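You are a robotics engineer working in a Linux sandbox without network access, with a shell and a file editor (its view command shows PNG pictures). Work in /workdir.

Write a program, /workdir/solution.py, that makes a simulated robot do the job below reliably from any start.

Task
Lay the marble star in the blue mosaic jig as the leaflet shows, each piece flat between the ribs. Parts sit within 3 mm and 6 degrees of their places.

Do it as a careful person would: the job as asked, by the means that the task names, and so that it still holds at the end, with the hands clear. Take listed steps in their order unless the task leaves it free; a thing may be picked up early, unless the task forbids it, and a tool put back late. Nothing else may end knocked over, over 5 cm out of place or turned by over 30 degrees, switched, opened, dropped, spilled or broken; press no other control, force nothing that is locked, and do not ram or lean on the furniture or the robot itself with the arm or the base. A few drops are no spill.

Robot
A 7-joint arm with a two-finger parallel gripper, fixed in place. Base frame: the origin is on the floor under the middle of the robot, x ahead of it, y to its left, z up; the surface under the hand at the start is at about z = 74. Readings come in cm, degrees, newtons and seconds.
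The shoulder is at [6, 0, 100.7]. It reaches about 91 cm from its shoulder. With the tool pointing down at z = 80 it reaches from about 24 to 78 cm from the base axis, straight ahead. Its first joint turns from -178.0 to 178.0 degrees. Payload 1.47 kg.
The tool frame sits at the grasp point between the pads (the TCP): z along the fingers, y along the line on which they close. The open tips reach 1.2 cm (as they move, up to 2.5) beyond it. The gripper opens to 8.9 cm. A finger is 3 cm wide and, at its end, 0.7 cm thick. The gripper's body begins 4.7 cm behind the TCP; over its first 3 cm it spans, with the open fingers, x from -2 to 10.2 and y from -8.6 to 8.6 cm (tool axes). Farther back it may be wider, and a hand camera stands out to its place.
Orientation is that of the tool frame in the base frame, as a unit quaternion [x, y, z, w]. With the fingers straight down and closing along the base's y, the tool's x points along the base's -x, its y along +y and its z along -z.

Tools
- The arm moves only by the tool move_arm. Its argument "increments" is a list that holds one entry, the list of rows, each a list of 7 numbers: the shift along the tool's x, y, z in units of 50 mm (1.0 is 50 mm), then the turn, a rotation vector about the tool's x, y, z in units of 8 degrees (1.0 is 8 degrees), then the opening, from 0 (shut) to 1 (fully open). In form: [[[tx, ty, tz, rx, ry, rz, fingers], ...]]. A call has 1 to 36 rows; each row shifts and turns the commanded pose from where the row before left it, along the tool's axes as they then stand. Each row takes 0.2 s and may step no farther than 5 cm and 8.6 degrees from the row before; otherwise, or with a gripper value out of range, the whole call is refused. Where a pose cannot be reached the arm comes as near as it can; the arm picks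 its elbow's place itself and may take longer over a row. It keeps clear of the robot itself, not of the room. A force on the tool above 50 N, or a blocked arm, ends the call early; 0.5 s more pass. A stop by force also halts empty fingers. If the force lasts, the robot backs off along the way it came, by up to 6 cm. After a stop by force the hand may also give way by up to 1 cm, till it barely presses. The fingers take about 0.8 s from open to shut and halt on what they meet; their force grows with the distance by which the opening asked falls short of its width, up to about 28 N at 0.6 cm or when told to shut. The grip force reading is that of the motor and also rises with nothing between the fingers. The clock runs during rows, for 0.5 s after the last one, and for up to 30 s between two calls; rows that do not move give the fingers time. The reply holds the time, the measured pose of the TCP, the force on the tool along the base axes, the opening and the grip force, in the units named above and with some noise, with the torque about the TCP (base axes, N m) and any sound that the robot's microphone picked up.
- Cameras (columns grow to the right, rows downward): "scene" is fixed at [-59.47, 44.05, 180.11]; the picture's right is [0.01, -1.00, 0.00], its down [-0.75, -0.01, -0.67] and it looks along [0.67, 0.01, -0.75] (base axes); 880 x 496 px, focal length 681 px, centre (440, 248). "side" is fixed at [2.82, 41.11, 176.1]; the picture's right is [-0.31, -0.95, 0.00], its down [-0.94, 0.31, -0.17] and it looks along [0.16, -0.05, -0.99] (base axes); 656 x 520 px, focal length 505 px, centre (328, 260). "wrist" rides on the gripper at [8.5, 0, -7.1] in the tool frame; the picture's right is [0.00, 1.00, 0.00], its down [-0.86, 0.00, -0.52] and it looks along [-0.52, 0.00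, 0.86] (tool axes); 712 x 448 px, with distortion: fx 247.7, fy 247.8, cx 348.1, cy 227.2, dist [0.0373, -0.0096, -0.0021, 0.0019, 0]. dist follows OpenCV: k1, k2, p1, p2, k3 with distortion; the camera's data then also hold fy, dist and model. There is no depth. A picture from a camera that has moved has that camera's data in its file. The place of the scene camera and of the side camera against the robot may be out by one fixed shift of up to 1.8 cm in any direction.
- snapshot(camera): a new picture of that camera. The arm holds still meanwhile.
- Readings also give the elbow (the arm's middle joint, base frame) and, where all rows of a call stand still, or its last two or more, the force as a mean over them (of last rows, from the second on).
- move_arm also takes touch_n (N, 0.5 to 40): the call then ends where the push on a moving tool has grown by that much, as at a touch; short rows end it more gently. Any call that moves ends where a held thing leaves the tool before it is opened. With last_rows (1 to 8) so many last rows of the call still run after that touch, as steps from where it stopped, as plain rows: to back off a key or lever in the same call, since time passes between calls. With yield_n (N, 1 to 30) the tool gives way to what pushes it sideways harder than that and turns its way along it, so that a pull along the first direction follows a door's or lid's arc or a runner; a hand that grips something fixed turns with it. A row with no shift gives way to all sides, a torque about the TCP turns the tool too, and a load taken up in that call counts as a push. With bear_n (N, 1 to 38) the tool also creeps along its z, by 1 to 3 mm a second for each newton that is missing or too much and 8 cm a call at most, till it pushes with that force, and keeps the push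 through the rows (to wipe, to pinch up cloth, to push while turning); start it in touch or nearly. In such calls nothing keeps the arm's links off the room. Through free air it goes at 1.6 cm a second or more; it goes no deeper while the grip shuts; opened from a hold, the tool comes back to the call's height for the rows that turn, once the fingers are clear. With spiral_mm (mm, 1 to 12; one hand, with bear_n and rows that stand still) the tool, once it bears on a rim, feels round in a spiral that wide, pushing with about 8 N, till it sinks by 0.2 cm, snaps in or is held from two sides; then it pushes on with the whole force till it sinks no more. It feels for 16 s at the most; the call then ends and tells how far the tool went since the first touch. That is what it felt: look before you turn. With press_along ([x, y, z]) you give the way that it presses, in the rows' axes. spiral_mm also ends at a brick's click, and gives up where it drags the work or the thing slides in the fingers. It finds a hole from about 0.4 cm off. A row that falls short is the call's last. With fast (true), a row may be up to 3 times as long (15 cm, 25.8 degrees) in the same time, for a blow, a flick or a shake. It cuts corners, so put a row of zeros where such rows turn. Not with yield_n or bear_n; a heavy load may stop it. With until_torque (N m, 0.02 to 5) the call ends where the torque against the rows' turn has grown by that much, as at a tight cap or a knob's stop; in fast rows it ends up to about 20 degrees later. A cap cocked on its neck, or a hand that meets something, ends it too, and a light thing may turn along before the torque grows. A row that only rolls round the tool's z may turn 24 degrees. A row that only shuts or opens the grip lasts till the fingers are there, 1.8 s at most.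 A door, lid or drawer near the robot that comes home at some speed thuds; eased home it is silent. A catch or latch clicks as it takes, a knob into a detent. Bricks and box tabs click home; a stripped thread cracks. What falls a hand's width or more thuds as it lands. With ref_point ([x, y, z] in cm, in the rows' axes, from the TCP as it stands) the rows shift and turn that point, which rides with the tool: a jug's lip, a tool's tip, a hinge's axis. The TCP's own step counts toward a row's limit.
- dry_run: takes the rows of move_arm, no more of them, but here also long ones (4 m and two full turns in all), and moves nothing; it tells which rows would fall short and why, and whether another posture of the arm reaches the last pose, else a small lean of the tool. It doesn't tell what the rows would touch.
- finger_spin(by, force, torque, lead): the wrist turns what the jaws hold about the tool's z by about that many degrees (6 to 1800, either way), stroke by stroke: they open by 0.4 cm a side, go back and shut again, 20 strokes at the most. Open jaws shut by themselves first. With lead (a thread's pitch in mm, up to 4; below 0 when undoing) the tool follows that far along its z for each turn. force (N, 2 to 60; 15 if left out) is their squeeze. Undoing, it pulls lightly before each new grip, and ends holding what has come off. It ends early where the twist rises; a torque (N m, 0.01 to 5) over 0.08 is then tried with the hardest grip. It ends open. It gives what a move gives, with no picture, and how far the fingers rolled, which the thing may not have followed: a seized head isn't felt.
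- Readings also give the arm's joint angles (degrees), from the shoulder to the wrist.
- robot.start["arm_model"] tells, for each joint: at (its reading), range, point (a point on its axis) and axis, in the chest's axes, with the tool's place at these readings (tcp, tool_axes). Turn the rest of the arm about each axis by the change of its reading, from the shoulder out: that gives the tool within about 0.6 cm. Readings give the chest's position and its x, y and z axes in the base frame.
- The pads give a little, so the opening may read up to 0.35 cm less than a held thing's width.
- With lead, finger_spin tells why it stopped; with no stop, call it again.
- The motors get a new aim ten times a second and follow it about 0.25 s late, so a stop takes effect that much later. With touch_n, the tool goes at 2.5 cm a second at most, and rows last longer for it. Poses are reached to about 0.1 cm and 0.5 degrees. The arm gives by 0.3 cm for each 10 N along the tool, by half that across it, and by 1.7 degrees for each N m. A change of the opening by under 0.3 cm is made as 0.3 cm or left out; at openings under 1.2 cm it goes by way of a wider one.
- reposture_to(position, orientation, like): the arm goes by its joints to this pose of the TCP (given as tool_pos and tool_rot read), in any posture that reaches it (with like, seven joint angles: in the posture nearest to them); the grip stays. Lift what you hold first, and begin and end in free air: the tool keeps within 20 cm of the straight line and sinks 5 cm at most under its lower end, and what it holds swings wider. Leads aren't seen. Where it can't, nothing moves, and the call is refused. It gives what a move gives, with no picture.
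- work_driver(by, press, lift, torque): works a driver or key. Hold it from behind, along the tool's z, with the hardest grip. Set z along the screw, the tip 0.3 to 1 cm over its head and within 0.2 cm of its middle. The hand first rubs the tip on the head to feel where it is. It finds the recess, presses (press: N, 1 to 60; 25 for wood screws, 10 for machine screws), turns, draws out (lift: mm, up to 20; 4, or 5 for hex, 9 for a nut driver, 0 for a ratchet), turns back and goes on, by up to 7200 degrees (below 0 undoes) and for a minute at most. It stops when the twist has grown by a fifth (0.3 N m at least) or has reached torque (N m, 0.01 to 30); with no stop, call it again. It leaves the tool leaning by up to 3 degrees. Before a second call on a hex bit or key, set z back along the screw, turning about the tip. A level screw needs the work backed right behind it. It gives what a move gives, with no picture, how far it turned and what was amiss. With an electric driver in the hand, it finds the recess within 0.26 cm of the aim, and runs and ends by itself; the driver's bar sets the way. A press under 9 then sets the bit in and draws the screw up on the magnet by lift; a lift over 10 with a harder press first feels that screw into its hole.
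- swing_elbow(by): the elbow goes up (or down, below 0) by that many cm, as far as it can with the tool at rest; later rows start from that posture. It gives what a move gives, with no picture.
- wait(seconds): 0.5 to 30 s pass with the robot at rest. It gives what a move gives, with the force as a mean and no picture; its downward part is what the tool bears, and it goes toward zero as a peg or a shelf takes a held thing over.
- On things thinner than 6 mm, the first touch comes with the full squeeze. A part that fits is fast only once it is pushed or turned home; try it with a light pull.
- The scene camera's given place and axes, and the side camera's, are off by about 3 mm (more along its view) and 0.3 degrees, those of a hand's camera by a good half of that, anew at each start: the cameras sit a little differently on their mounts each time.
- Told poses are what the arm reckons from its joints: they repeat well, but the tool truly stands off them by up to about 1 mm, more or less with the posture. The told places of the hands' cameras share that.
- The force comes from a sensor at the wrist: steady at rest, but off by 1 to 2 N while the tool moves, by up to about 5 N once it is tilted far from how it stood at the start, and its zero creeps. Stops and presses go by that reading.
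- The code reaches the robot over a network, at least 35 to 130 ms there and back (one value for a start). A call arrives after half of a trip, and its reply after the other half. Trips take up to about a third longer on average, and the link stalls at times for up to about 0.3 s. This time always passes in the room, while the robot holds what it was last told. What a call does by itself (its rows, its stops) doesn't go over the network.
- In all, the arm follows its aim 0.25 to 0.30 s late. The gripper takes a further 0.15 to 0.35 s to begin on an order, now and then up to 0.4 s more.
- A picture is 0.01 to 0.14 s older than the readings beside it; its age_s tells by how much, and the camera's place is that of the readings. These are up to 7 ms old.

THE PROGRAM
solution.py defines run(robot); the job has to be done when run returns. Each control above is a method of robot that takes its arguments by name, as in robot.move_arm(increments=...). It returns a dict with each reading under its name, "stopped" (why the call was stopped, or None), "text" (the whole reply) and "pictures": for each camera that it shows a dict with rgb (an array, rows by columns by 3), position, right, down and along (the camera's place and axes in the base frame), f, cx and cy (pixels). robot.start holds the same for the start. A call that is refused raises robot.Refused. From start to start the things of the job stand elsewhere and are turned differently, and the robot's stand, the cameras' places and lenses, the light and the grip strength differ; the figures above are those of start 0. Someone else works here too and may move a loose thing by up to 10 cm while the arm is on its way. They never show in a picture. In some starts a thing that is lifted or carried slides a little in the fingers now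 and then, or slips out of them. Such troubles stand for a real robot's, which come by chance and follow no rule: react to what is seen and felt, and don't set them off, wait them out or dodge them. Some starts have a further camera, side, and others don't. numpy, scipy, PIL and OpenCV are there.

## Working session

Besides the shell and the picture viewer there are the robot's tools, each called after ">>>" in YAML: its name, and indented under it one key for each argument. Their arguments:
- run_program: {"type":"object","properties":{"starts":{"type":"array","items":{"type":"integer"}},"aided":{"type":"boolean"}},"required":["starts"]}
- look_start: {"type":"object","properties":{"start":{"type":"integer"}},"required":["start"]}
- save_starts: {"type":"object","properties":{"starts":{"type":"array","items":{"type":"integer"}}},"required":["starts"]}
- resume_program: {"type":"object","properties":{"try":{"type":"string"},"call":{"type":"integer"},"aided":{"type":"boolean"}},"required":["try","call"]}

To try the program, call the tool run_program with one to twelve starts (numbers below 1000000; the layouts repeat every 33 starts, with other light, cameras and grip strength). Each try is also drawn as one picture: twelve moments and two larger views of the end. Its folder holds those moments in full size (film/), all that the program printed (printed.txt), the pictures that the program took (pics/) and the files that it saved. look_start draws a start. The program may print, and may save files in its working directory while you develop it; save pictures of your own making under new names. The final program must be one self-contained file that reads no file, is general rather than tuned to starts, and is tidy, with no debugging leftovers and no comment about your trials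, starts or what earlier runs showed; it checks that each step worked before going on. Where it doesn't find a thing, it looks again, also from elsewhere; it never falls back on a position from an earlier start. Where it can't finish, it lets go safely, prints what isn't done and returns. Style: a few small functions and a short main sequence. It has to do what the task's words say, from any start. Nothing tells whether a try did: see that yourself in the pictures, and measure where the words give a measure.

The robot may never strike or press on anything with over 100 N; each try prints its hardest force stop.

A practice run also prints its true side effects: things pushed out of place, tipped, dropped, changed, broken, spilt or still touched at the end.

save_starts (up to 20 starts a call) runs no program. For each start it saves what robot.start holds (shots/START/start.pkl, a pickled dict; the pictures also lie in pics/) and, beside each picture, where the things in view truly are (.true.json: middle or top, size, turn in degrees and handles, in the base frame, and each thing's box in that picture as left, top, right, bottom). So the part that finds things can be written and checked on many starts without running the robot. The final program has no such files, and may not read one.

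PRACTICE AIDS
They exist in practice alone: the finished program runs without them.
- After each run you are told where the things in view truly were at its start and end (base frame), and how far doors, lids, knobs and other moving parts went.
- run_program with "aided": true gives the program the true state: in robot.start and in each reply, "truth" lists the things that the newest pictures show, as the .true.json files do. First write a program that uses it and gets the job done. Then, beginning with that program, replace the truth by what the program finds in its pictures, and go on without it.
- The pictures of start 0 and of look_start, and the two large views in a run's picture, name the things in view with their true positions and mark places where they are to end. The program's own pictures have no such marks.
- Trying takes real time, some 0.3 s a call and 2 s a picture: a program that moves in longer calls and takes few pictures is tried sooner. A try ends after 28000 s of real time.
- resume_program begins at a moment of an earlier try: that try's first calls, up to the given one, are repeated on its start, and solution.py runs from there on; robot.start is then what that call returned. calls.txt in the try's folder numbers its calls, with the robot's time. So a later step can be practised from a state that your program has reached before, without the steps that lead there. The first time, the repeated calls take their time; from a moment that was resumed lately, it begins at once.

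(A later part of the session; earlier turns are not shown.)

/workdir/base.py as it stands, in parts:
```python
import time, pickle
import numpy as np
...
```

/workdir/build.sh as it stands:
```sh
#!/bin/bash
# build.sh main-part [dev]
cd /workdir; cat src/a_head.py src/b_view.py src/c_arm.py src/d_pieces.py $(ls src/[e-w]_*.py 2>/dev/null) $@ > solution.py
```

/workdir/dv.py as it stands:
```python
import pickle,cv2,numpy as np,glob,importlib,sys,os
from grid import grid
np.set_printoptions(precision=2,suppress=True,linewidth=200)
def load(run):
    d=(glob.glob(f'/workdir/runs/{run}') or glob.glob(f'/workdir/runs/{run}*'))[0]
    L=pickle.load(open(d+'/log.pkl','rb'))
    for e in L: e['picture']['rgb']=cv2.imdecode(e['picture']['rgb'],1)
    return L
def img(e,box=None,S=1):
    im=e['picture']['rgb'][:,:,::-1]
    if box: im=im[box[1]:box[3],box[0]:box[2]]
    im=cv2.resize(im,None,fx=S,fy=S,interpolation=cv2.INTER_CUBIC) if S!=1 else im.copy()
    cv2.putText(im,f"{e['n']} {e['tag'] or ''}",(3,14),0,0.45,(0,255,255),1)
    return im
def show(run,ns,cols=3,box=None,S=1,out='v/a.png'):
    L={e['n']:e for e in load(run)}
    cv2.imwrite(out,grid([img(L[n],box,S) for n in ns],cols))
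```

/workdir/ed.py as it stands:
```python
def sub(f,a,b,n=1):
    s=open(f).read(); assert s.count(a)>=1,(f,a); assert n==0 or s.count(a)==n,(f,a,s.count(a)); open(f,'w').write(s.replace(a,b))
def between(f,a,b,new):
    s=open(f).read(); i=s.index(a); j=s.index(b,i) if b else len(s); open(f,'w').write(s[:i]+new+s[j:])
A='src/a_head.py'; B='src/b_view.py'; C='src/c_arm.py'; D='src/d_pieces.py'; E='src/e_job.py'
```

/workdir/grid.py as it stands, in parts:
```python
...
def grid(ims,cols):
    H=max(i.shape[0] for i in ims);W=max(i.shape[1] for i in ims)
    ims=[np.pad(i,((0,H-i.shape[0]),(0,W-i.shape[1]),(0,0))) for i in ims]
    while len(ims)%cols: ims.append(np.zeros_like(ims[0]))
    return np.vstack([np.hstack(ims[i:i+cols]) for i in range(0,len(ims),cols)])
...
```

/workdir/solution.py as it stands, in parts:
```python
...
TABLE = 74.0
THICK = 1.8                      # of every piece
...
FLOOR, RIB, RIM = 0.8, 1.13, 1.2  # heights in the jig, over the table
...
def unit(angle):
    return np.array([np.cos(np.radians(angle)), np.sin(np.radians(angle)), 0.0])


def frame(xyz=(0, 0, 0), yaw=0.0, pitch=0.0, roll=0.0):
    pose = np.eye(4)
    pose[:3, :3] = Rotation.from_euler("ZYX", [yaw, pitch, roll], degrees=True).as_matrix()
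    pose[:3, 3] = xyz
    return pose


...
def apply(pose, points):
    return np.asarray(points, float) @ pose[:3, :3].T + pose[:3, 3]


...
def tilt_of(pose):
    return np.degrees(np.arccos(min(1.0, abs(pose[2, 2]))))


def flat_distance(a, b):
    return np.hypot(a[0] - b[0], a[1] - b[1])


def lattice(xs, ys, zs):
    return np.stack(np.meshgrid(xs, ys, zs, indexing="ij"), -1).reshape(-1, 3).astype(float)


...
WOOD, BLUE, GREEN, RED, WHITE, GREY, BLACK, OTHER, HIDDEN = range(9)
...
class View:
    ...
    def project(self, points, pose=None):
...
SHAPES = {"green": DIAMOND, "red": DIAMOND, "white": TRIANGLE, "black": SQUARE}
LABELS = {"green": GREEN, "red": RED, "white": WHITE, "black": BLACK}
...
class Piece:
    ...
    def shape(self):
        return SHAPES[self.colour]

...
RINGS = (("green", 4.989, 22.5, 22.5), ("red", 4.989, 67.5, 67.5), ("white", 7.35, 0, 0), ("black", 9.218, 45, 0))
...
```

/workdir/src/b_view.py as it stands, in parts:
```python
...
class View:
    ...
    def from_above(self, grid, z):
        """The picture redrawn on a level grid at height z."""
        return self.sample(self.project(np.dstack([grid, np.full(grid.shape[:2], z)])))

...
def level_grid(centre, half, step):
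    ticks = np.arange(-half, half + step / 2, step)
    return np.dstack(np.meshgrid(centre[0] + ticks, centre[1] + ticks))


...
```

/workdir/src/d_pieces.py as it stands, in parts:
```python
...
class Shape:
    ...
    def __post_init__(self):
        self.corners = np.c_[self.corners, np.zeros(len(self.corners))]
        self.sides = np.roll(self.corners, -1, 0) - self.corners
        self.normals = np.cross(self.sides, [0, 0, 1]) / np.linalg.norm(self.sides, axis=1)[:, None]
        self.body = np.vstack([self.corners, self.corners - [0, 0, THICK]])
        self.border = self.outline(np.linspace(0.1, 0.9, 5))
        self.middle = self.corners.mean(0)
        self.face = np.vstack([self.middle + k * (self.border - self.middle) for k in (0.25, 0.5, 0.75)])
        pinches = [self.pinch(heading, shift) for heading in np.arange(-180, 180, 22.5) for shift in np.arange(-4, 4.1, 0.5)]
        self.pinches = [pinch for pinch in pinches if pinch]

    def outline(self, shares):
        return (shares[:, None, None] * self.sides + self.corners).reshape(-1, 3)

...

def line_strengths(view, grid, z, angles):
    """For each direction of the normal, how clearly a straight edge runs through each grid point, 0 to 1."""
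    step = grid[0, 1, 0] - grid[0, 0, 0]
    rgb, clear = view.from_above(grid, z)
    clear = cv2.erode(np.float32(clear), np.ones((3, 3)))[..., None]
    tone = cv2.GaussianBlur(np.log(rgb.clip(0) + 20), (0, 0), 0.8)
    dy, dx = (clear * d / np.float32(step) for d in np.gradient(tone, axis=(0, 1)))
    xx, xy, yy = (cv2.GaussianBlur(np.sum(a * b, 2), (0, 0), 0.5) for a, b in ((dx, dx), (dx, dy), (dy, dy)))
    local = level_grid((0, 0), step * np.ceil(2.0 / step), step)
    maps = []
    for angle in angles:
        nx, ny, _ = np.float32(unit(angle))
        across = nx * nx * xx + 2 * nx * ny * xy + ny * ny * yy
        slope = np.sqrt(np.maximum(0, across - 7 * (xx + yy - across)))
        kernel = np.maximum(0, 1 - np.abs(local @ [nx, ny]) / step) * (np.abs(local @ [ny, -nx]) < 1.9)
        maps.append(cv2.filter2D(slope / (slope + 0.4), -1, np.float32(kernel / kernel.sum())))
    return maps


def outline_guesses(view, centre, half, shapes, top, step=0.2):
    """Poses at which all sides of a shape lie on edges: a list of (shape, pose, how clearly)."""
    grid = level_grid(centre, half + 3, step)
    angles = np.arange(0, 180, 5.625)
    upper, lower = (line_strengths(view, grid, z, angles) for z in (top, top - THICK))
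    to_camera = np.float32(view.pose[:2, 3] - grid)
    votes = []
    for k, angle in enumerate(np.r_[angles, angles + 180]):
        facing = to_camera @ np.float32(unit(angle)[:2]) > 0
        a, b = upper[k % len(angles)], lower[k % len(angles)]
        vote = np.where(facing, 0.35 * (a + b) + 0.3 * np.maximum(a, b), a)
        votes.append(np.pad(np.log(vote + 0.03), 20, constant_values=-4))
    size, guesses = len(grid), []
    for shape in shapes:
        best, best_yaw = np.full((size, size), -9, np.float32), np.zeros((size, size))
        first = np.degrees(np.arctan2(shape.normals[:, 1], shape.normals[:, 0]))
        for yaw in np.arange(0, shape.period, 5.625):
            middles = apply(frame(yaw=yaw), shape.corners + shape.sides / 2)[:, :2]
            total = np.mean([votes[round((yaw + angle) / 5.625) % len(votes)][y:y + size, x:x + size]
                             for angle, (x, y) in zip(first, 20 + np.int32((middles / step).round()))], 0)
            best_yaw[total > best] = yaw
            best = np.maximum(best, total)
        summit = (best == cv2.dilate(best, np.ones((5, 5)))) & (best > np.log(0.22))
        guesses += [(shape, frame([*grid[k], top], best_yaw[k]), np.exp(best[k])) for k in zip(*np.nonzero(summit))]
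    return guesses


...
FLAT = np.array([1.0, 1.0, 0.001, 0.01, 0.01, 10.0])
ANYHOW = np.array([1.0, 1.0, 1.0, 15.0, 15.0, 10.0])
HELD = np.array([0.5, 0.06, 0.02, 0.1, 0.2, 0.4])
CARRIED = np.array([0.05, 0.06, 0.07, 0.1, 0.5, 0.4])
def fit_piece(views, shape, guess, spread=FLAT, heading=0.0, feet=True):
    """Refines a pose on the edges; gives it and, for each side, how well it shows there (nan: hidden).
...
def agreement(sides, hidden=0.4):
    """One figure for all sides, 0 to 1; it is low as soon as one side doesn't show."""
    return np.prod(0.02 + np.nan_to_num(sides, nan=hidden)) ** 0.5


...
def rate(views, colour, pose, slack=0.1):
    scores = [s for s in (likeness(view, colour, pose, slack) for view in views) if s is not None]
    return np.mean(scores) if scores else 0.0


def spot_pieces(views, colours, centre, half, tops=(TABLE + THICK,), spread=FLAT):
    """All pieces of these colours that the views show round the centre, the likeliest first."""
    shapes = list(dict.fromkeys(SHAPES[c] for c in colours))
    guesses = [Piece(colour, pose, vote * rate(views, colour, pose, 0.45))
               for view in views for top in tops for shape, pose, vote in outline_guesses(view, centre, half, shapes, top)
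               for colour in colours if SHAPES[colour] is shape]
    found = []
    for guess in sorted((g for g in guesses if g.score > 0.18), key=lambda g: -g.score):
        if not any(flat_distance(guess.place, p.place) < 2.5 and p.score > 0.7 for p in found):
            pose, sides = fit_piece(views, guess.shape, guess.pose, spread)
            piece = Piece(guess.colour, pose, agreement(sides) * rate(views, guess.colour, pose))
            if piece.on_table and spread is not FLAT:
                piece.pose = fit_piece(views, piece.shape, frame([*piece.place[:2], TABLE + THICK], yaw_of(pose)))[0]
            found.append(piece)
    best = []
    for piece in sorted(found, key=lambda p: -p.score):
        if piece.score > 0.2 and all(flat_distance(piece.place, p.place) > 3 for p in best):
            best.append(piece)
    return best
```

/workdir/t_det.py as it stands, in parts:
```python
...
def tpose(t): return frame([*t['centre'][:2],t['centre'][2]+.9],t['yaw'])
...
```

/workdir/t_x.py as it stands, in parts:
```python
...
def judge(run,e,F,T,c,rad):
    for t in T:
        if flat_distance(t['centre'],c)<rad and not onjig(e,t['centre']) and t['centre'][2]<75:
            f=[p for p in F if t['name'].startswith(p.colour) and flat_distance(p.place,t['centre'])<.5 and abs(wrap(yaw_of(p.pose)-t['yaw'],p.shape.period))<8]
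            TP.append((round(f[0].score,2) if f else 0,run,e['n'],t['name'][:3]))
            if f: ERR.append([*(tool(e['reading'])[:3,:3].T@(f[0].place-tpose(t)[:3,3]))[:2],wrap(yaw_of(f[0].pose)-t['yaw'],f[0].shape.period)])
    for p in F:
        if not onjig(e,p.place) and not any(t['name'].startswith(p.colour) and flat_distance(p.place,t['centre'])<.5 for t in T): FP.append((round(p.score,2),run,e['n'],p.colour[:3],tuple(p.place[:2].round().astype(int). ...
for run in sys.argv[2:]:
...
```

```bash
cd /workdir && cat t_det.py | head -30; cat > fallen.py <<'E'
from solution import *
def edge_table(shape):
    n=len(shape.corners); rows=[]
    for k in range(n):
        rows+=[(k,(k+1)%n,k,n),(n+k,n+(k+1)%n,k,n+1),(k,n+k,k,(k-1)%n)]
    return np.array(rows).T

def evidence(view, colour, known):
    expected = np.full(view.labels.shape, HIDDEN, np.uint8)
    for piece in sorted(known, key=lambda p: -np.linalg.norm(p.place - view.pose[:3, 3])):
        corners = view.project(apply(piece.pose, piece.shape.body))
        cv2.fillConvexPoly(expected, cv2.convexHull(np.int32(corners.round())), LABELS[piece.colour])
    labels, label = np.where(view.labels == GREY, WHITE, view.labels), LABELS[colour]
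    against = (labels != label) & ((labels <= RED) | (labels == expected))
    area = (np.float32((labels == label) & (expected != label)) - against) * view.clear
    tone = cv2.GaussianBlur(np.log(view.rgb + 20), (0, 0), 0.8)
    dy, dx = np.gradient(tone, axis=(0, 1))
    xx, xy, yy = (cv2.GaussianBlur(np.sum(a * b, 2), (0, 0), 0.7) for a, b in ((dx, dx), (dx, dy), (dy, dy)))
    edges = []
    for angle in range(0, 180, 10):
        nx, ny, _ = np.float32(unit(angle + 90))
        across = nx * nx * xx + 2 * nx * ny * xy + ny * ny * yy
        slope = np.sqrt(np.maximum(0, across - P['k'] * (xx + yy - across)))
        edges.append(cv2.GaussianBlur(slope / (slope + P['s']) - P['b'], (0, 0), P['blur']) * view.clear)
    return cv2.GaussianBlur(area, (0, 0), 1.0), np.array(edges)
P=dict(k=4,s=0.02,b=0.25,blur=1.0,lam=1.0,N=3000,keep=200,it=16)
def support(view, maps, shape, turns, places, rings=(0.35, 0.7, 0.92)):
    a, b, left, right = edge_table(shape)
    core = shape.body - shape.middle + [0, 0, THICK / 2]
    corners = np.float32(view.project(np.einsum("nij,kj->nki", turns, core) + places[:, None]))
    camera = np.einsum("nij,ni->nj", turns, view.pose[:3, 3] - places)
    normals = np.vstack([shape.normals, [0, 0, 1], [0, 0, -1]])
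    facing = camera @ normals.T > (core @ normals.T).max(0)
    middle = corners.mean(1, keepdims=True)
    u, v = corners[:, a] - middle, corners[:, b] - middle
    line = u[:, :, None] + np.float32(np.linspace(0.1, 0.9, 5))[:, None] * (v - u)[:, :, None]
    def at(scale):
        x, y = np.moveaxis(np.int32(middle[:, None] + scale * line + 0.5), -1, 0)
        return y.clip(0, view.clear.shape[0] - 1), x.clip(0, view.clear.shape[1] - 1)
    cm = (places - view.pose[:3, 3]) @ view.pose[:3, 2] / view.focal[0]
    fan = np.abs(u[..., 0] * v[..., 1] - u[..., 1] * v[..., 0]) / 2 * (facing[:, left] != facing[:, right]) * cm[:, None] ** 2
    area = np.sum(fan * np.mean([maps[0][at(k)].mean(2) for k in rings], 0), 1)
    d = v - u
    way = np.int32(np.round(np.degrees(np.arctan2(d[..., 1], d[..., 0])) / 10)) % 18
    length = np.linalg.norm(d, axis=2) * (facing[:, left] | facing[:, right]) * cm[:, None]
    edge = np.sum(length * maps[1][(way[..., None], *at(1))].mean(2), 1)
    outer = np.sum(fan * np.maximum(0, maps[0][at(1.3)]).mean(2), 1) if len(places)==1 else 0
    return area, edge, fan.sum(1), length.sum(1), outer

def fit_fallen(views, maps, shape, place):
    rng = np.random.default_rng(0)
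    core = shape.body - shape.middle + [0, 0, THICK / 2]
    def score(turns, places):
        places[:, 2] = np.maximum(places[:, 2], TABLE - (turns[:, 2] @ core.T).min(1))
        return sum((lambda s:s[0]+P['lam']*s[1])(support(view, m, shape, turns, places)) for view, m in zip(views, maps))
    turns, places = Rotation.random(P['N'], random_state=0).as_matrix(), place + rng.normal(size=(P['N'], 3)) * 0.6
    scores = score(turns, places)
    for keep, scale in zip(np.geomspace(P['keep'], 4, P['it']).astype(int), np.geomspace(0.6, 0.04, P['it'])):
        best = np.argsort(-scores)[:keep]
        tries = 2000 // keep
        steps = rng.normal(size=(keep, tries, 6)) * scale * rng.uniform(size=(keep, tries, 1))
        steps[:, 0] = 0
        steps = steps.reshape(-1, 6)
        turns = Rotation.from_rotvec(steps[:, 3:] / 2.5).as_matrix() @ turns[best].repeat(tries, 0)
        places = places[best].repeat(tries, 0) + steps[:, :3]
        scores = score(turns, places)
        own = scores.reshape(keep, tries).argmax(1) + tries * np.arange(keep)
        turns, places, scores = turns[own], places[own], scores[own]
    k = scores.argmax()
    pose = frame(places[k]); pose[:3, :3] = turns[k]
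    stats=np.array([np.ravel(support(view, m, shape, turns[k:k+1], places[k:k+1])) for view, m in zip(views, maps)])
    pose = pose @ frame(roll=180 * (pose[2, 2] < 0)) @ frame([0, 0, THICK / 2] - shape.middle)
    return pose, stats

def spot_fallen(views, colour, centre, half, known, most=3):
    maps = [evidence(view, colour, known) for view in views]
    ticks = np.arange(-half, half, 0.5)
    points = lattice(centre[0] + ticks, centre[1] + ticks, TABLE + np.arange(1, 4, 0.7))
    votes = []
    for view, (area, _) in zip(views, maps):
        size = 0.9 * view.focal[0] / (view.pose[2, 3] - TABLE)
        x, y = view.project(points).T
        votes.append(map_coordinates(cv2.GaussianBlur(area, (0, 0), size), [y, x], order=0))
    votes = (np.mean(votes, 0) + np.min(votes, 0)) / 2
    found = []
    while len(found) < most and votes.max() > 0.05:
        place = points[votes.argmax()]; vm=votes.max()
        found.append((*fit_fallen(views, maps, SHAPES[colour], place),vm))
        votes[flat_distance(points.T, place) < 4.5] = 0
    return found
E
cat > t_fa.py <<'E'
from tt import *
import fallen,time,re,pickle,os
from fallen import *
from multiprocessing import Pool
def cases(pats):
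    out=[]
    for pat in pats:
      for d in sorted(glob.glob(f'runs/{pat}*')):
        L=load(d[5:]+'/'); T=open(d+'/out.txt').read()
        ex={int(n):(c,np.array([float(x) for x in p.split()])) for n,c,p in re.findall(r'\[(\d+)\] DEV examine (\w+) \[([^]]*)\]',T)}
        for a,b in zip(L,L[1:]):
            if b['n'] in ex and a['tag']=='examine' and a['n'] not in ex:
                out.append((d[5:],a,b,*ex[b['n']]))
    return out
def known_of(e):
    j=e['job']; K=[]
    for f,((c,dist,way,yaw),q) in zip(j['filled'],product(RINGS,(0,90,180,270))):
        if f: K.append(Piece(c,j['jig']@frame(yaw=q)@frame(dist*unit(way)+[0,0,FLOOR+THICK],yaw)))
    return K
def one(c):
    run,a,b,col,place=c; vs=[view(a),view(b)]; K=known_of(b); t0=time.time()
    tr=[t for t in b['truth'] if t['name'].startswith(col) and all(np.linalg.norm(np.array(t['centre'])+[0,0,.9]-k.place)>.5 for k in K)]
    K+=[Piece(t['name'].split()[0],tpose(t)) for t in b['truth'] if not t['name'].startswith(col) and abs(t['centre'][2]-74.9)<.1]
    F=spot_fallen(vs,col,place,10,K,2); R=[]
    for pose,st,vm in F:
        cen=apply(pose,[0,0,-THICK/2]); t=min(tr,key=lambda t:np.linalg.norm(t['centre']-cen),default=None)
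        err=np.linalg.norm(t['centre']-cen) if t else 99; tt_=min(t['tilt'],180-t['tilt']) if t else 0
        s=st.sum(0)
        R.append(dict(run=run,n=b['n'],col=col,err=err,tt=tt_,tilt=tilt_of(pose),area=s[0]/s[2],edge=s[1]/s[3],mine=(st[:,1]/st[:,3]).min(),outer=s[4]/s[2],vm=vm,pose=pose,sec=time.time()-t0,st=st))
    near=[t for t in tr if flat_distance(t['centre'],place)<9]
    return R,[(run,b['n'],col,t['centre'],t['tilt']) for t in near if all(np.linalg.norm(apply(r['pose'],[0,0,-.9])-t['centre'])>.6 for r in R)]
if __name__=='__main__':
    cv2.setNumThreads(1)
    for a in sys.argv[2:]: k,v=a.split('='); fallen.P[k]=eval(v)
    C=cases(sys.argv[1].split(',')); 
    with Pool(os.cpu_count()) as p: O=p.map(one,C,1)
    R=[r for o in O for r in o[0]]; pickle.dump(R,open('v/fa.pkl','wb'))
    good=[r for r in R if r['err']<.6]; bad=[r for r in R if r['err']>=.6]
    print(len(C),'cases',len(good),'good; err',np.percentile([r['err'] for r in good],[50,90]),'tilt err',np.percentile([abs(r['tilt']-r['tt']) for r in good],[50,90,100]),'sec',np.mean([r['sec'] for r in R]))
    for k in('area','edge','mine','outer','vm'): print(k,'good',np.percentile([r[k] for r in good],[0,10,50,90,100]),'bad',np.percentile([r[k] for r in bad],[0,10,50,90,100]))
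    print('missed',*[m for o in O for m in o[1]],sep='\n ')
E
nproc; time OMP_NUM_THREADS=1 python t_fa.py 014
```

```text
from solution import *
from dv import *
import json,time
def tpose(t): return frame([*t['centre'][:2],t['centre'][2]+.9],t['yaw'])
def tshape(t): return SHAPES[t['name'].split()[0]]
def draw(im,v,shape,pose,col,S=1):
    cv2.polylines(im,[np.int32(((v.project(apply(pose,shape.corners))+.5)*S-.5)*16)],True,col,1,cv2.LINE_AA,4)
if __name__=='__main__':
    ims=[]
    for i in (0,3,5,8):
        s=pickle.load(open(f'shots/{i}/start.pkl','rb')); T=json.load(open(f'shots/{i}/pics/000_scene.true.json'))['things']
        c=np.mean([t['centre'] for t in T],0)
        v=View(s['pictures']['wrist']); t0=time.time()
        G=outline_guesses(v,c,40,(DIAMOND,TRIANGLE,SQUARE),75.8); t1=time.time()
        im=s['pictures']['wrist']['rgb'][:,:,::-1].copy(); o=[]
        for sh,p in G:
            p,sc=fit_piece([v],sh,p)
            d=min(flat_distance(t['centre'],p[:,3]) for t in T if tshape(t) is sh)
            o.append((d<0.7,round(sc,2)))
            if sc>0.5: draw(im,v,sh,p,(0,255,0) if d<.7 else (0,0,255))
        print(i,len(G),round(t1-t0,1),round(time.time()-t1,1),sorted(float(b) for a,b in o if a),sorted(float(b) for a,b in o if not a)[-8:]); ims.append(im)
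    cv2.imwrite('v/a.png',grid(ims,2))
2
188 cases 165 good; err [0.16 0.33] tilt err [ 1.51  6.08 12.42] sec 0.7648611660290482
area good [0.33 0.61 0.82 0.95 0.99] bad [0.08 0.62 0.98 1.   1.  ]
edge good [0.27 0.36 0.46 0.56 0.63] bad [-0.17  0.05  0.17  0.27  0.49]
mine good [0.21 0.33 0.43 0.53 0.62] bad [-0.22 -0.02  0.13  0.23  0.47]
outer good [0.   0.   0.   0.01 0.22] bad [0.   0.14 0.24 0.8  1.  ]
vm good [0.05 0.44 0.76 0.86 0.98] bad [0.06 0.26 0.92 1.   1.  ]
missed
 ('014_start20', 251, 'red', [26.1, 33.8, 75.7], 90)
real	1m11.019s
user	2m13.144s
sys	0m1.516s
```

```bash
cd /workdir && cat > t_fb.py <<'E'
import pickle,numpy as np
R=pickle.load(open('v/fa.pkl','rb'))
q=lambda r: np.clip(r['area']/0.5,0,1)*np.clip((r['edge']+r['mine'])/2/0.45,0,1)*max(0,1-2*r['outer'])
f=lambda r:print(r['run'][4:],r['n'],r['col'],*(f"{k} {r[k]:.2f}" for k in('err','tt','tilt','area','edge','mine','outer','vm')),f'q {q(r):.2f}',r['pose'][:3,3].round(1))
print('good');[f(r) for r in sorted([r for r in R if r['err']<.6],key=q)[:8]]
print('bad');[f(r) for r in sorted([r for r in R if r['err']>=.6],key=q)[::-1][:12]]
E
python t_fb.py
```

```text
good
start20 356 red err 0.10 tt 90.00 tilt 89.59 area 0.94 edge 0.33 mine 0.28 outer 0.22 vm 0.49 q 0.38 [26.5 33.1 75.7]
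start20 342 red err 0.13 tt 90.00 tilt 87.57 area 0.37 edge 0.27 mine 0.23 outer 0.00 vm 0.24 q 0.42 [26.5 33.1 75.8]
start20 356 red err 0.11 tt 37.00 tilt 30.46 area 0.94 edge 0.29 mine 0.29 outer 0.12 vm 0.81 q 0.49 [29.8 37.3 76.4]
start19 228 red err 0.04 tt 0.00 tilt 0.70 area 0.60 edge 0.29 mine 0.21 outer 0.00 vm 0.44 q 0.56 [45.8 21.6 75.8]
start20 390 red err 0.19 tt 37.00 tilt 32.46 area 0.95 edge 0.35 mine 0.28 outer 0.10 vm 0.91 q 0.57 [29.7 37.4 76.6]
start19 64 green err 0.47 tt 0.00 tilt 9.16 area 0.39 edge 0.34 mine 0.33 outer 0.00 vm 0.31 q 0.58 [34.8 -4.1 76.1]
start19 339 red err 0.10 tt 0.00 tilt 7.97 area 0.33 edge 0.44 mine 0.40 outer 0.00 vm 0.27 q 0.61 [48.7  1.8 78.3]
start20 390 red err 0.16 tt 90.00 tilt 89.41 area 0.89 edge 0.43 mine 0.39 outer 0.16 vm 0.66 q 0.62 [26.5 33.1 75.8]
bad
start20 292 red err 99.00 tt 0.00 tilt 0.62 area 0.90 edge 0.49 mine 0.47 outer 0.00 vm 0.75 q 1.00 [21.7 37.2 75.8]
start20 292 red err 99.00 tt 0.00 tilt 1.98 area 0.94 edge 0.45 mine 0.43 outer 0.00 vm 0.72 q 0.98 [33.4 27.3 75.9]
start20 321 red err 99.00 tt 0.00 tilt 3.07 area 0.91 edge 0.40 mine 0.36 outer 0.02 vm 0.78 q 0.81 [33.3 27.2 75.9]
start20 325 red err 99.00 tt 0.00 tilt 4.25 area 0.93 edge 0.39 mine 0.37 outer 0.04 vm 0.76 q 0.79 [33.3 27.3 75.9]
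start20 321 red err 99.00 tt 0.00 tilt 2.89 area 0.84 edge 0.48 mine 0.47 outer 0.18 vm 0.80 q 0.64 [32.1 34.1 75.9]
start20 325 red err 99.00 tt 0.00 tilt 4.58 area 0.84 edge 0.45 mine 0.44 outer 0.19 vm 0.80 q 0.62 [32.1 34.1 75.9]
start24 604 black err 24.14 tt 41.00 tilt 12.61 area 0.54 edge 0.27 mine 0.23 outer 0.10 vm 0.86 q 0.43 [ 47.5 -30.   76.3]
start24 435 white err 2.60 tt 0.00 tilt 8.62 area 0.56 edge 0.30 mine 0.12 outer 0.05 vm 0.27 q 0.41 [ 33.4 -18.8  77.2]
start24 674 black err 22.45 tt 14.00 tilt 9.55 area 0.56 edge 0.25 mine 0.18 outer 0.11 vm 0.93 q 0.38 [ 47.1 -30.   76.8]
start24 670 black err 22.57 tt 14.00 tilt 4.16 area 0.60 edge 0.23 mine 0.21 outer 0.12 vm 0.89 q 0.37 [ 47.5 -30.3  76. ]
start25 316 green err 31.53 tt 90.00 tilt 9.11 area 0.93 edge 0.26 mine 0.26 outer 0.25 vm 0.94 q 0.29 [ 34.6 -35.   76.1]
start24 674 black err 22.77 tt 14.00 tilt 0.75 area 0.57 edge 0.20 mine 0.16 outer 0.16 vm 0.07 q 0.28 [ 44.3 -30.1  75.8]
```

```bash
cd /workdir && cat > t_fc.py <<'E'
from t_fa import *
R=pickle.load(open('v/fa.pkl','rb')); ims=[]
for a in sys.argv[1:]:
    run,n=a.split(':'); n=int(n); L=load(run+'/'); i=[e['n'] for e in L].index(n)
    rs=[r for r in R if r['run']==run and r['n']==n]
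    for e in L[i-1:i+1]:
        v=view(e); im=img(e); ev=evidence(v,rs[0]['col'],known_of(e))[0]
        for r,col in zip(rs,((0,255,255),(255,0,255))):
            sh=SHAPES[r['col']]; c=v.project(apply(r['pose'],sh.body))
            for p,q in edge_table(sh)[:2].T: cv2.line(im,np.int32(c[p].round()),np.int32(c[q].round()),col,1)
        ims.append(np.vstack([im[60:300,200:500],np.uint8(127+127*ev)[60:300,200:500,None].repeat(3,2)]))
cv2.imwrite('v/a.png',grid(ims,4))
E
python t_fc.py 014_start24:604 014_start25:316 014_start24:435 014_start20:356
```

```text
(no output)
```

View /workdir/v/a.png

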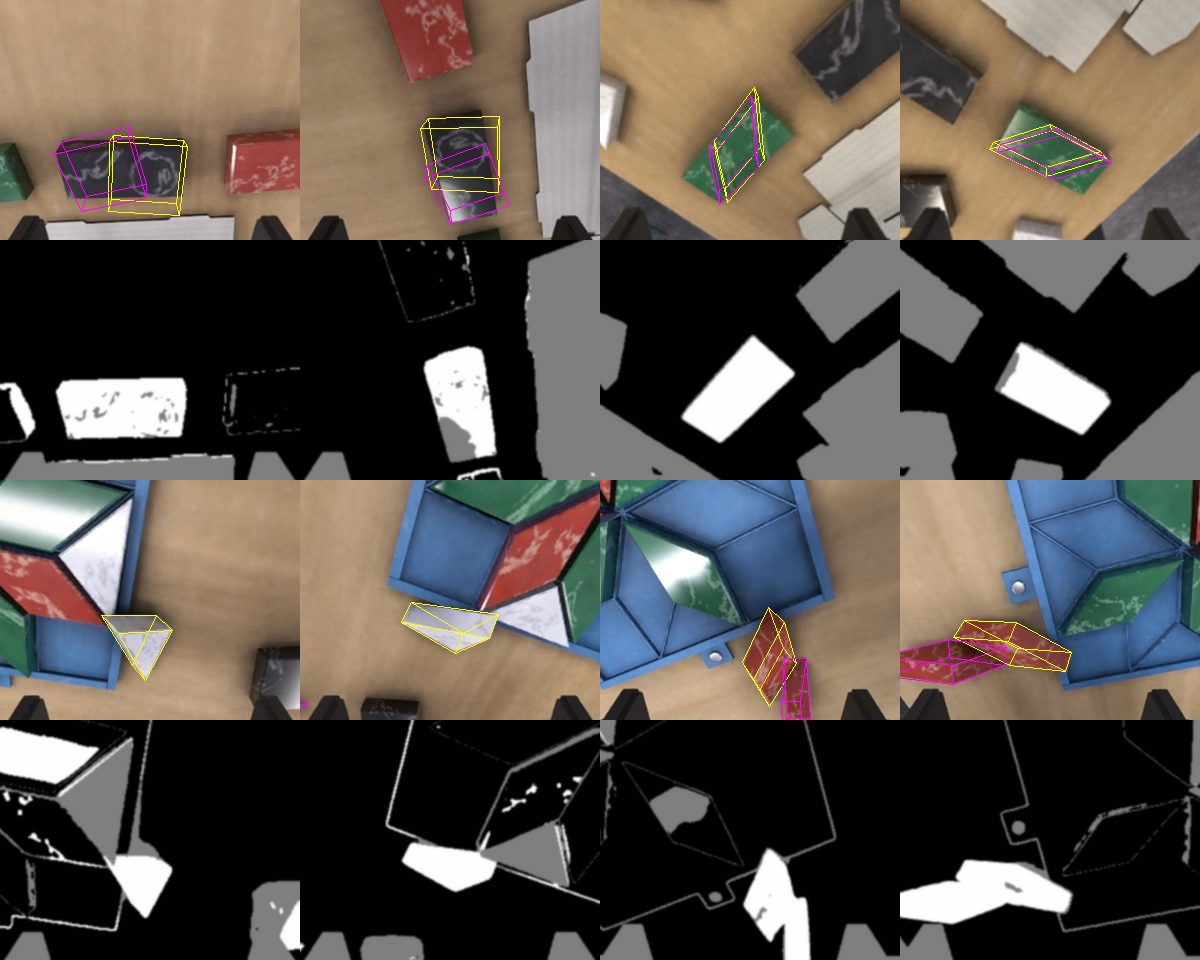

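```bash
cd /workdir && cp -r src src_v1 && python - <<'E'
from ed import *
sub(D,'''        self.border = self.outline(np.linspace(0.1, 0.9, 5))
        self.middle = self.corners.mean(0)
''','''        self.border = self.outline(np.linspace(0.1, 0.9, 5))
        self.middle = self.corners.mean(0)
        self.centre = self.body.mean(0)
''')
between(D,'''def line_strengths(''','''def outline_guesses''','''def slopes(rgb, angles, clear, strict):
    """For each direction of the normal, the slope of the colours per pixel where an edge runs that way."""
    tone = cv2.GaussianBlur(np.log(rgb.clip(0) + 20), (0, 0), 0.8)
    dy, dx = cv2.erode(np.float32(clear), np.ones((3, 3)))[..., None] * np.gradient(tone, axis=(0, 1))
    xx, xy, yy = (cv2.GaussianBlur(np.sum(a * b, 2), (0, 0), 0.5) for a, b in ((dx, dx), (dx, dy), (dy, dy)))
    for nx, ny, _ in np.float32([unit(angle) for angle in angles]):
        across = nx * nx * xx + 2 * nx * ny * xy + ny * ny * yy
        yield np.sqrt(np.maximum(0, across - strict * (xx + yy - across)))


def line_strengths(view, grid, z, angles):
    """For each direction of the normal, how clearly a straight edge runs through each grid point, 0 to 1."""
    step = float(grid[0, 1, 0] - grid[0, 0, 0])
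    rgb, clear = view.from_above(grid, z)
    local, maps = level_grid((0, 0), step * np.ceil(2.0 / step), step), []
    for angle, slope in zip(angles, slopes(rgb, angles, clear, 7)):
        nx, ny, _ = unit(angle)
        kernel = np.maximum(0, 1 - np.abs(local @ [nx, ny]) / step) * (np.abs(local @ [ny, -nx]) < 1.9)
        maps.append(cv2.filter2D(slope / (slope + 0.4 * step), -1, np.float32(kernel / kernel.sum())))
    return maps


''')
sub(D,'def outline_guesses(view, centre, half, shapes, top, step=0.2):','def outline_guesses(view, centre, half, shapes, step=0.2):')
sub(D,'for z in (top, top - THICK))','for z in (TABLE + THICK, TABLE))')
sub(D,'frame([*grid[k], top], best_yaw[k])','frame([*grid[k], TABLE + THICK], best_yaw[k])')
sub(D,'''ANYHOW = np.array([1.0, 1.0, 1.0, 15.0, 15.0, 10.0])
''','')
between(D,'def spot_pieces(',None,'''def spot_pieces(views, colours, centre, half):
    """The pieces of these colours that lie flat on the table round the centre, the likeliest first."""
    shapes = list(dict.fromkeys(SHAPES[c] for c in colours))
    guesses = [Piece(colour, pose, vote * rate(views, colour, pose, 0.45))
               for view in views for shape, pose, vote in outline_guesses(view, centre, half, shapes)
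               for colour in colours if SHAPES[colour] is shape]
    found = []
    for guess in sorted((g for g in guesses if g.score > 0.18), key=lambda g: -g.score):
        if not any(flat_distance(guess.place, p.place) < 2.5 and p.score > 0.7 for p in found):
            pose, sides = fit_piece(views, guess.shape, guess.pose)
            found.append(Piece(guess.colour, pose, agreement(sides) * rate(views, guess.colour, pose)))
    best = []
    for piece in sorted(found, key=lambda p: -p.score):
        if piece.score > 0.2 and all(flat_distance(piece.place, p.place) > 3 for p in best):
            best.append(piece)
    return best


# ---------------------------------------------------------------- fallen pieces

class Evidence:
    """What a view holds for and against a piece of one colour, in any pose, besides the known pieces."""

    def __init__(self, view, colour, known):
        self.view, self.shape = view, SHAPES[colour]
        expected = np.full(view.labels.shape, HIDDEN, np.uint8)
        for piece in sorted(known, key=lambda p: -np.linalg.norm(p.place - view.pose[:3, 3])):
            corners = view.project(apply(piece.pose, piece.shape.body))
            cv2.fillConvexPoly(expected, cv2.convexHull(np.int32(corners.round())), LABELS[piece.colour])
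        labels = np.where(view.labels == GREY, WHITE, view.labels)
        own = labels == LABELS[colour]
        against = ~own & ((labels <= RED) | (labels == expected))
        self.area = cv2.GaussianBlur((np.float32(own & (labels != expected)) - against) * view.clear, (0, 0), 1.0)
        self.edges = np.array([cv2.GaussianBlur(slope / (slope + 0.02) - 0.25, (0, 0), 1.0) * view.clear
                               for slope in slopes(view.rgb, range(90, 270, 10), view.clear, 4)])

    def near(self, points):
        """How much of the colour shows round the points."""
        blurred = cv2.GaussianBlur(self.area, (0, 0), 0.9 * self.view.focal[0] / (self.view.pose[2, 3] - TABLE))
        return map_coordinates(blurred, self.view.project(points).T[::-1], order=0)

    def weigh(self, turns, centres):
        """For each pose: how well it explains the picture, and how sure that makes one of it, 0 to 1."""
        view, core, n = self.view, self.shape.body - self.shape.centre, len(self.shape.corners)
        start, end, left, right = np.array([edge for k in range(n) for edge in (
            (k, (k + 1) % n, k, n), (n + k, n + (k + 1) % n, k, n + 1), (k, n + k, k, (k - 1) % n))]).T
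        normals = np.vstack([self.shape.normals, [0, 0, 1], [0, 0, -1]])
        facing = np.einsum("nij,ni->nj", turns, view.pose[:3, 3] - centres) @ normals.T > (core @ normals.T).max(0)
        corners = np.float32(view.project(np.einsum("nij,kj->nki", turns, core) + centres[:, None]) @ [[1], [1j]]
                             if False else view.project(np.einsum("nij,kj->nki", turns, core) + centres[:, None]))
        return None
''')
s=open(D).read(); s=s[:s.index("        corners = np.float32(view.project(np.einsum")]
s+='''        corners = view.project(np.einsum("nij,kj->nki", turns, core) + centres[:, None]) @ [1, 1j]
        middle, cm = corners.mean(1, keepdims=True), (centres - view.pose[:3, 3]) @ view.pose[:3, 2:3] / view.focal[0]
        a, b = corners[:, start] - middle, corners[:, end] - middle
        fans = np.abs((a.conj() * b).imag) / 2 * cm ** 2 * (facing[:, left] != facing[:, right])
        lengths = np.abs(b - a) * cm * (facing[:, left] | facing[:, right])
        pixels = middle + np.reshape([0.35, 0.7, 0.92, 1.0, 1.3], (-1, 1, 1, 1)) * np.linspace(a, b, 11)[1::2]
        y, x = (np.int32(z + 0.5).clip(0, size - 1) for z, size in zip((pixels.imag, pixels.real), self.area.shape))
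        inside, outside = self.area[y[:3], x[:3]], self.area[y[4], x[4]]
        area = np.sum(fans * inside.mean((0, 1)), 1)
        edge = np.sum(lengths * self.edges[np.int32(np.angle(b - a, True) / 10 + 18.5) % 18, y[3], x[3]].mean(0), 1)
        misfit = np.sum(fans * (outside.clip(0).mean(0) - 2 * inside.clip(max=0).mean((0, 1))), 1) / fans.sum(1)
        sure = np.clip([area / fans.sum(1) / 0.3, edge / lengths.sum(1) / 0.45, 1 - 2 * misfit], 0, 1).prod(0)
        return np.array([area + edge, sure])


def fit_fallen(evidence, colour, place):
    """The pose near the place that explains the pictures best, by a random search that narrows down."""
    shape, random = SHAPES[colour], np.random.default_rng(0)
    turns, centres = Rotation.random(2000, random_state=0).as_matrix(), place + 0.6 * random.normal(size=(2000, 3))
    groups = 2000
    for keep, scale in zip(np.int32(np.geomspace(200, 4, 16)), np.geomspace(0.6, 0.04, 16)):
        centres[:, 2] = np.maximum(centres[:, 2], TABLE - (turns[:, 2] @ (shape.body - shape.centre).T).min(1))
        scores, sure = np.mean([seen.weigh(turns, centres) for seen in evidence], 0)
        best = scores.reshape(groups, -1).argmax(1) + len(scores) // groups * np.arange(groups)
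        best, groups = best[np.argsort(-scores[best])[:keep]], keep
        steps = scale * random.normal(size=(keep, 2000 // keep, 6)) * random.uniform(size=(keep, 2000 // keep, 1))
        steps[:, 0] = 0
        steps, parents = steps.reshape(-1, 6), best.repeat(2000 // keep)
        turns = Rotation.from_rotvec(steps[:, 3:] / 2.5).as_matrix() @ turns[parents]
        centres = centres[parents] + steps[:, :3]
    pose = frame(centres[0])
    pose[:3, :3] = turns[0]
    return Piece(colour, pose @ frame(roll=180 * (pose[2, 2] < 0)) @ frame(-shape.centre), sure[best[0]])


def spot_fallen(views, colour, centre, half, known):
    """Up to three pieces of the colour round the centre that may lean on something or stand on edge."""
    evidence = [Evidence(view, colour, known) for view in views]
    ticks = np.arange(-half, half, 0.5)
    points = lattice(centre[0] + ticks, centre[1] + ticks, TABLE + np.arange(1, 4, 0.7))
    votes = np.array([seen.near(points) for seen in evidence])
    votes, found = votes.mean(0) + votes.min(0), []
    while len(found) < 3 and votes.max() > 0.1:
        place = points[votes.argmax()]
        found.append(fit_fallen(evidence, colour, place))
        votes[flat_distance(points.T, place) < 4.5] = 0
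    return found
'''
open(D,'w').write(s)
s=open('t_fa.py').read()
s=s.replace("import fallen,time","import time").replace("from fallen import *\n","")
s=s.replace("F=spot_fallen(vs,col,place,10,K,2)","F=spot_fallen(vs,col,place,10,K)").replace("for pose,st,vm in F:","for p in F:\n        pose=p.pose")
s=s.replace("        s=st.sum(0)\n","").replace("area=s[0]/s[2],edge=s[1]/s[3],mine=(st[:,1]/st[:,3]).min(),outer=s[4]/s[2],vm=vm,","q=p.score,").replace(",st=st","").replace("('area','edge','mine','outer','vm')","('q',)").replace("    for a in sys.argv[2:]: k,v=a.split('='); fallen.P[k]=eval(v)\n","")
s=s.replace("bad=[r for r in R if r['err']>=.6]","bad=[r for r in R if 98>r['err']>=.6]")
s+='''    f=lambda r:print(r['run'][4:],r['n'],r['col'],*(f"{k} {r[k]:.2f}" for k in('err','tt','tilt','q')),r['pose'][:3,3].round(1))
    print('good');[f(r) for r in sorted(good,key=lambda r:r['q'])[:7]]
    print('bad');[f(r) for r in sorted(bad,key=lambda r:-r['q'])[:7]]
'''
open('t_fa.py','w').write(s)
E
sed -i 's/^RAISED_TOPS.*/RAISED_TOPS = TABLE + THICK + np.array([0, 0.6])/' src/e_job.py; ./build.sh; time OMP_NUM_THREADS=1 python t_fa.py 014
```

```text
188 cases 165 good; err [0.17 0.31] tilt err [ 1.74  5.54 10.78] sec 0.6543339857688317
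q good [0.32 0.59 0.91 1.   1.  ] bad [0.   0.   0.15 0.27 0.81]
missed
good
start24 641 black err 0.14 tt 41.00 tilt 41.58 q 0.32 [47.4 -6.7 77. ]
start21 202 green err 0.21 tt 90.00 tilt 87.97 q 0.37 [32.8 48.9 76.4]
start20 356 red err 0.12 tt 90.00 tilt 88.11 q 0.40 [26.5 33.1 75.8]
start20 342 red err 0.46 tt 90.00 tilt 85.02 q 0.45 [25.8 35.  76. ]
start20 356 red err 0.07 tt 37.00 tilt 32.72 q 0.50 [29.8 37.3 76.5]
start22 254 green err 0.14 tt 90.00 tilt 84.45 q 0.50 [34.  45.4 76.6]
start20 356 red err 0.15 tt 37.00 tilt 34.83 q 0.51 [29.9 37.4 76.5]
bad
start20 481 red err 0.62 tt 90.00 tilt 86.52 q 0.81 [26.6 33.5 76.2]
start24 354 white err 1.43 tt 0.00 tilt 15.38 q 0.44 [62.5 24.2 76.7]
start25 50 green err 1.29 tt 0.00 tilt 6.85 q 0.36 [ 61.4 -15.3  76.6]
start20 435 red err 0.83 tt 90.00 tilt 87.58 q 0.34 [26.  33.  76.2]
start19 228 red err 0.80 tt 0.00 tilt 18.14 q 0.31 [45.5 21.4 76.4]
start21 232 green err 35.79 tt 90.00 tilt 7.49 q 0.31 [42.1 13.5 76.2]
start22 169 green err 37.08 tt 44.00 tilt 10.46 q 0.29 [52.6 10.3 76.2]
real	0m59.738s
user	1m50.952s
sys	0m1.858s
```

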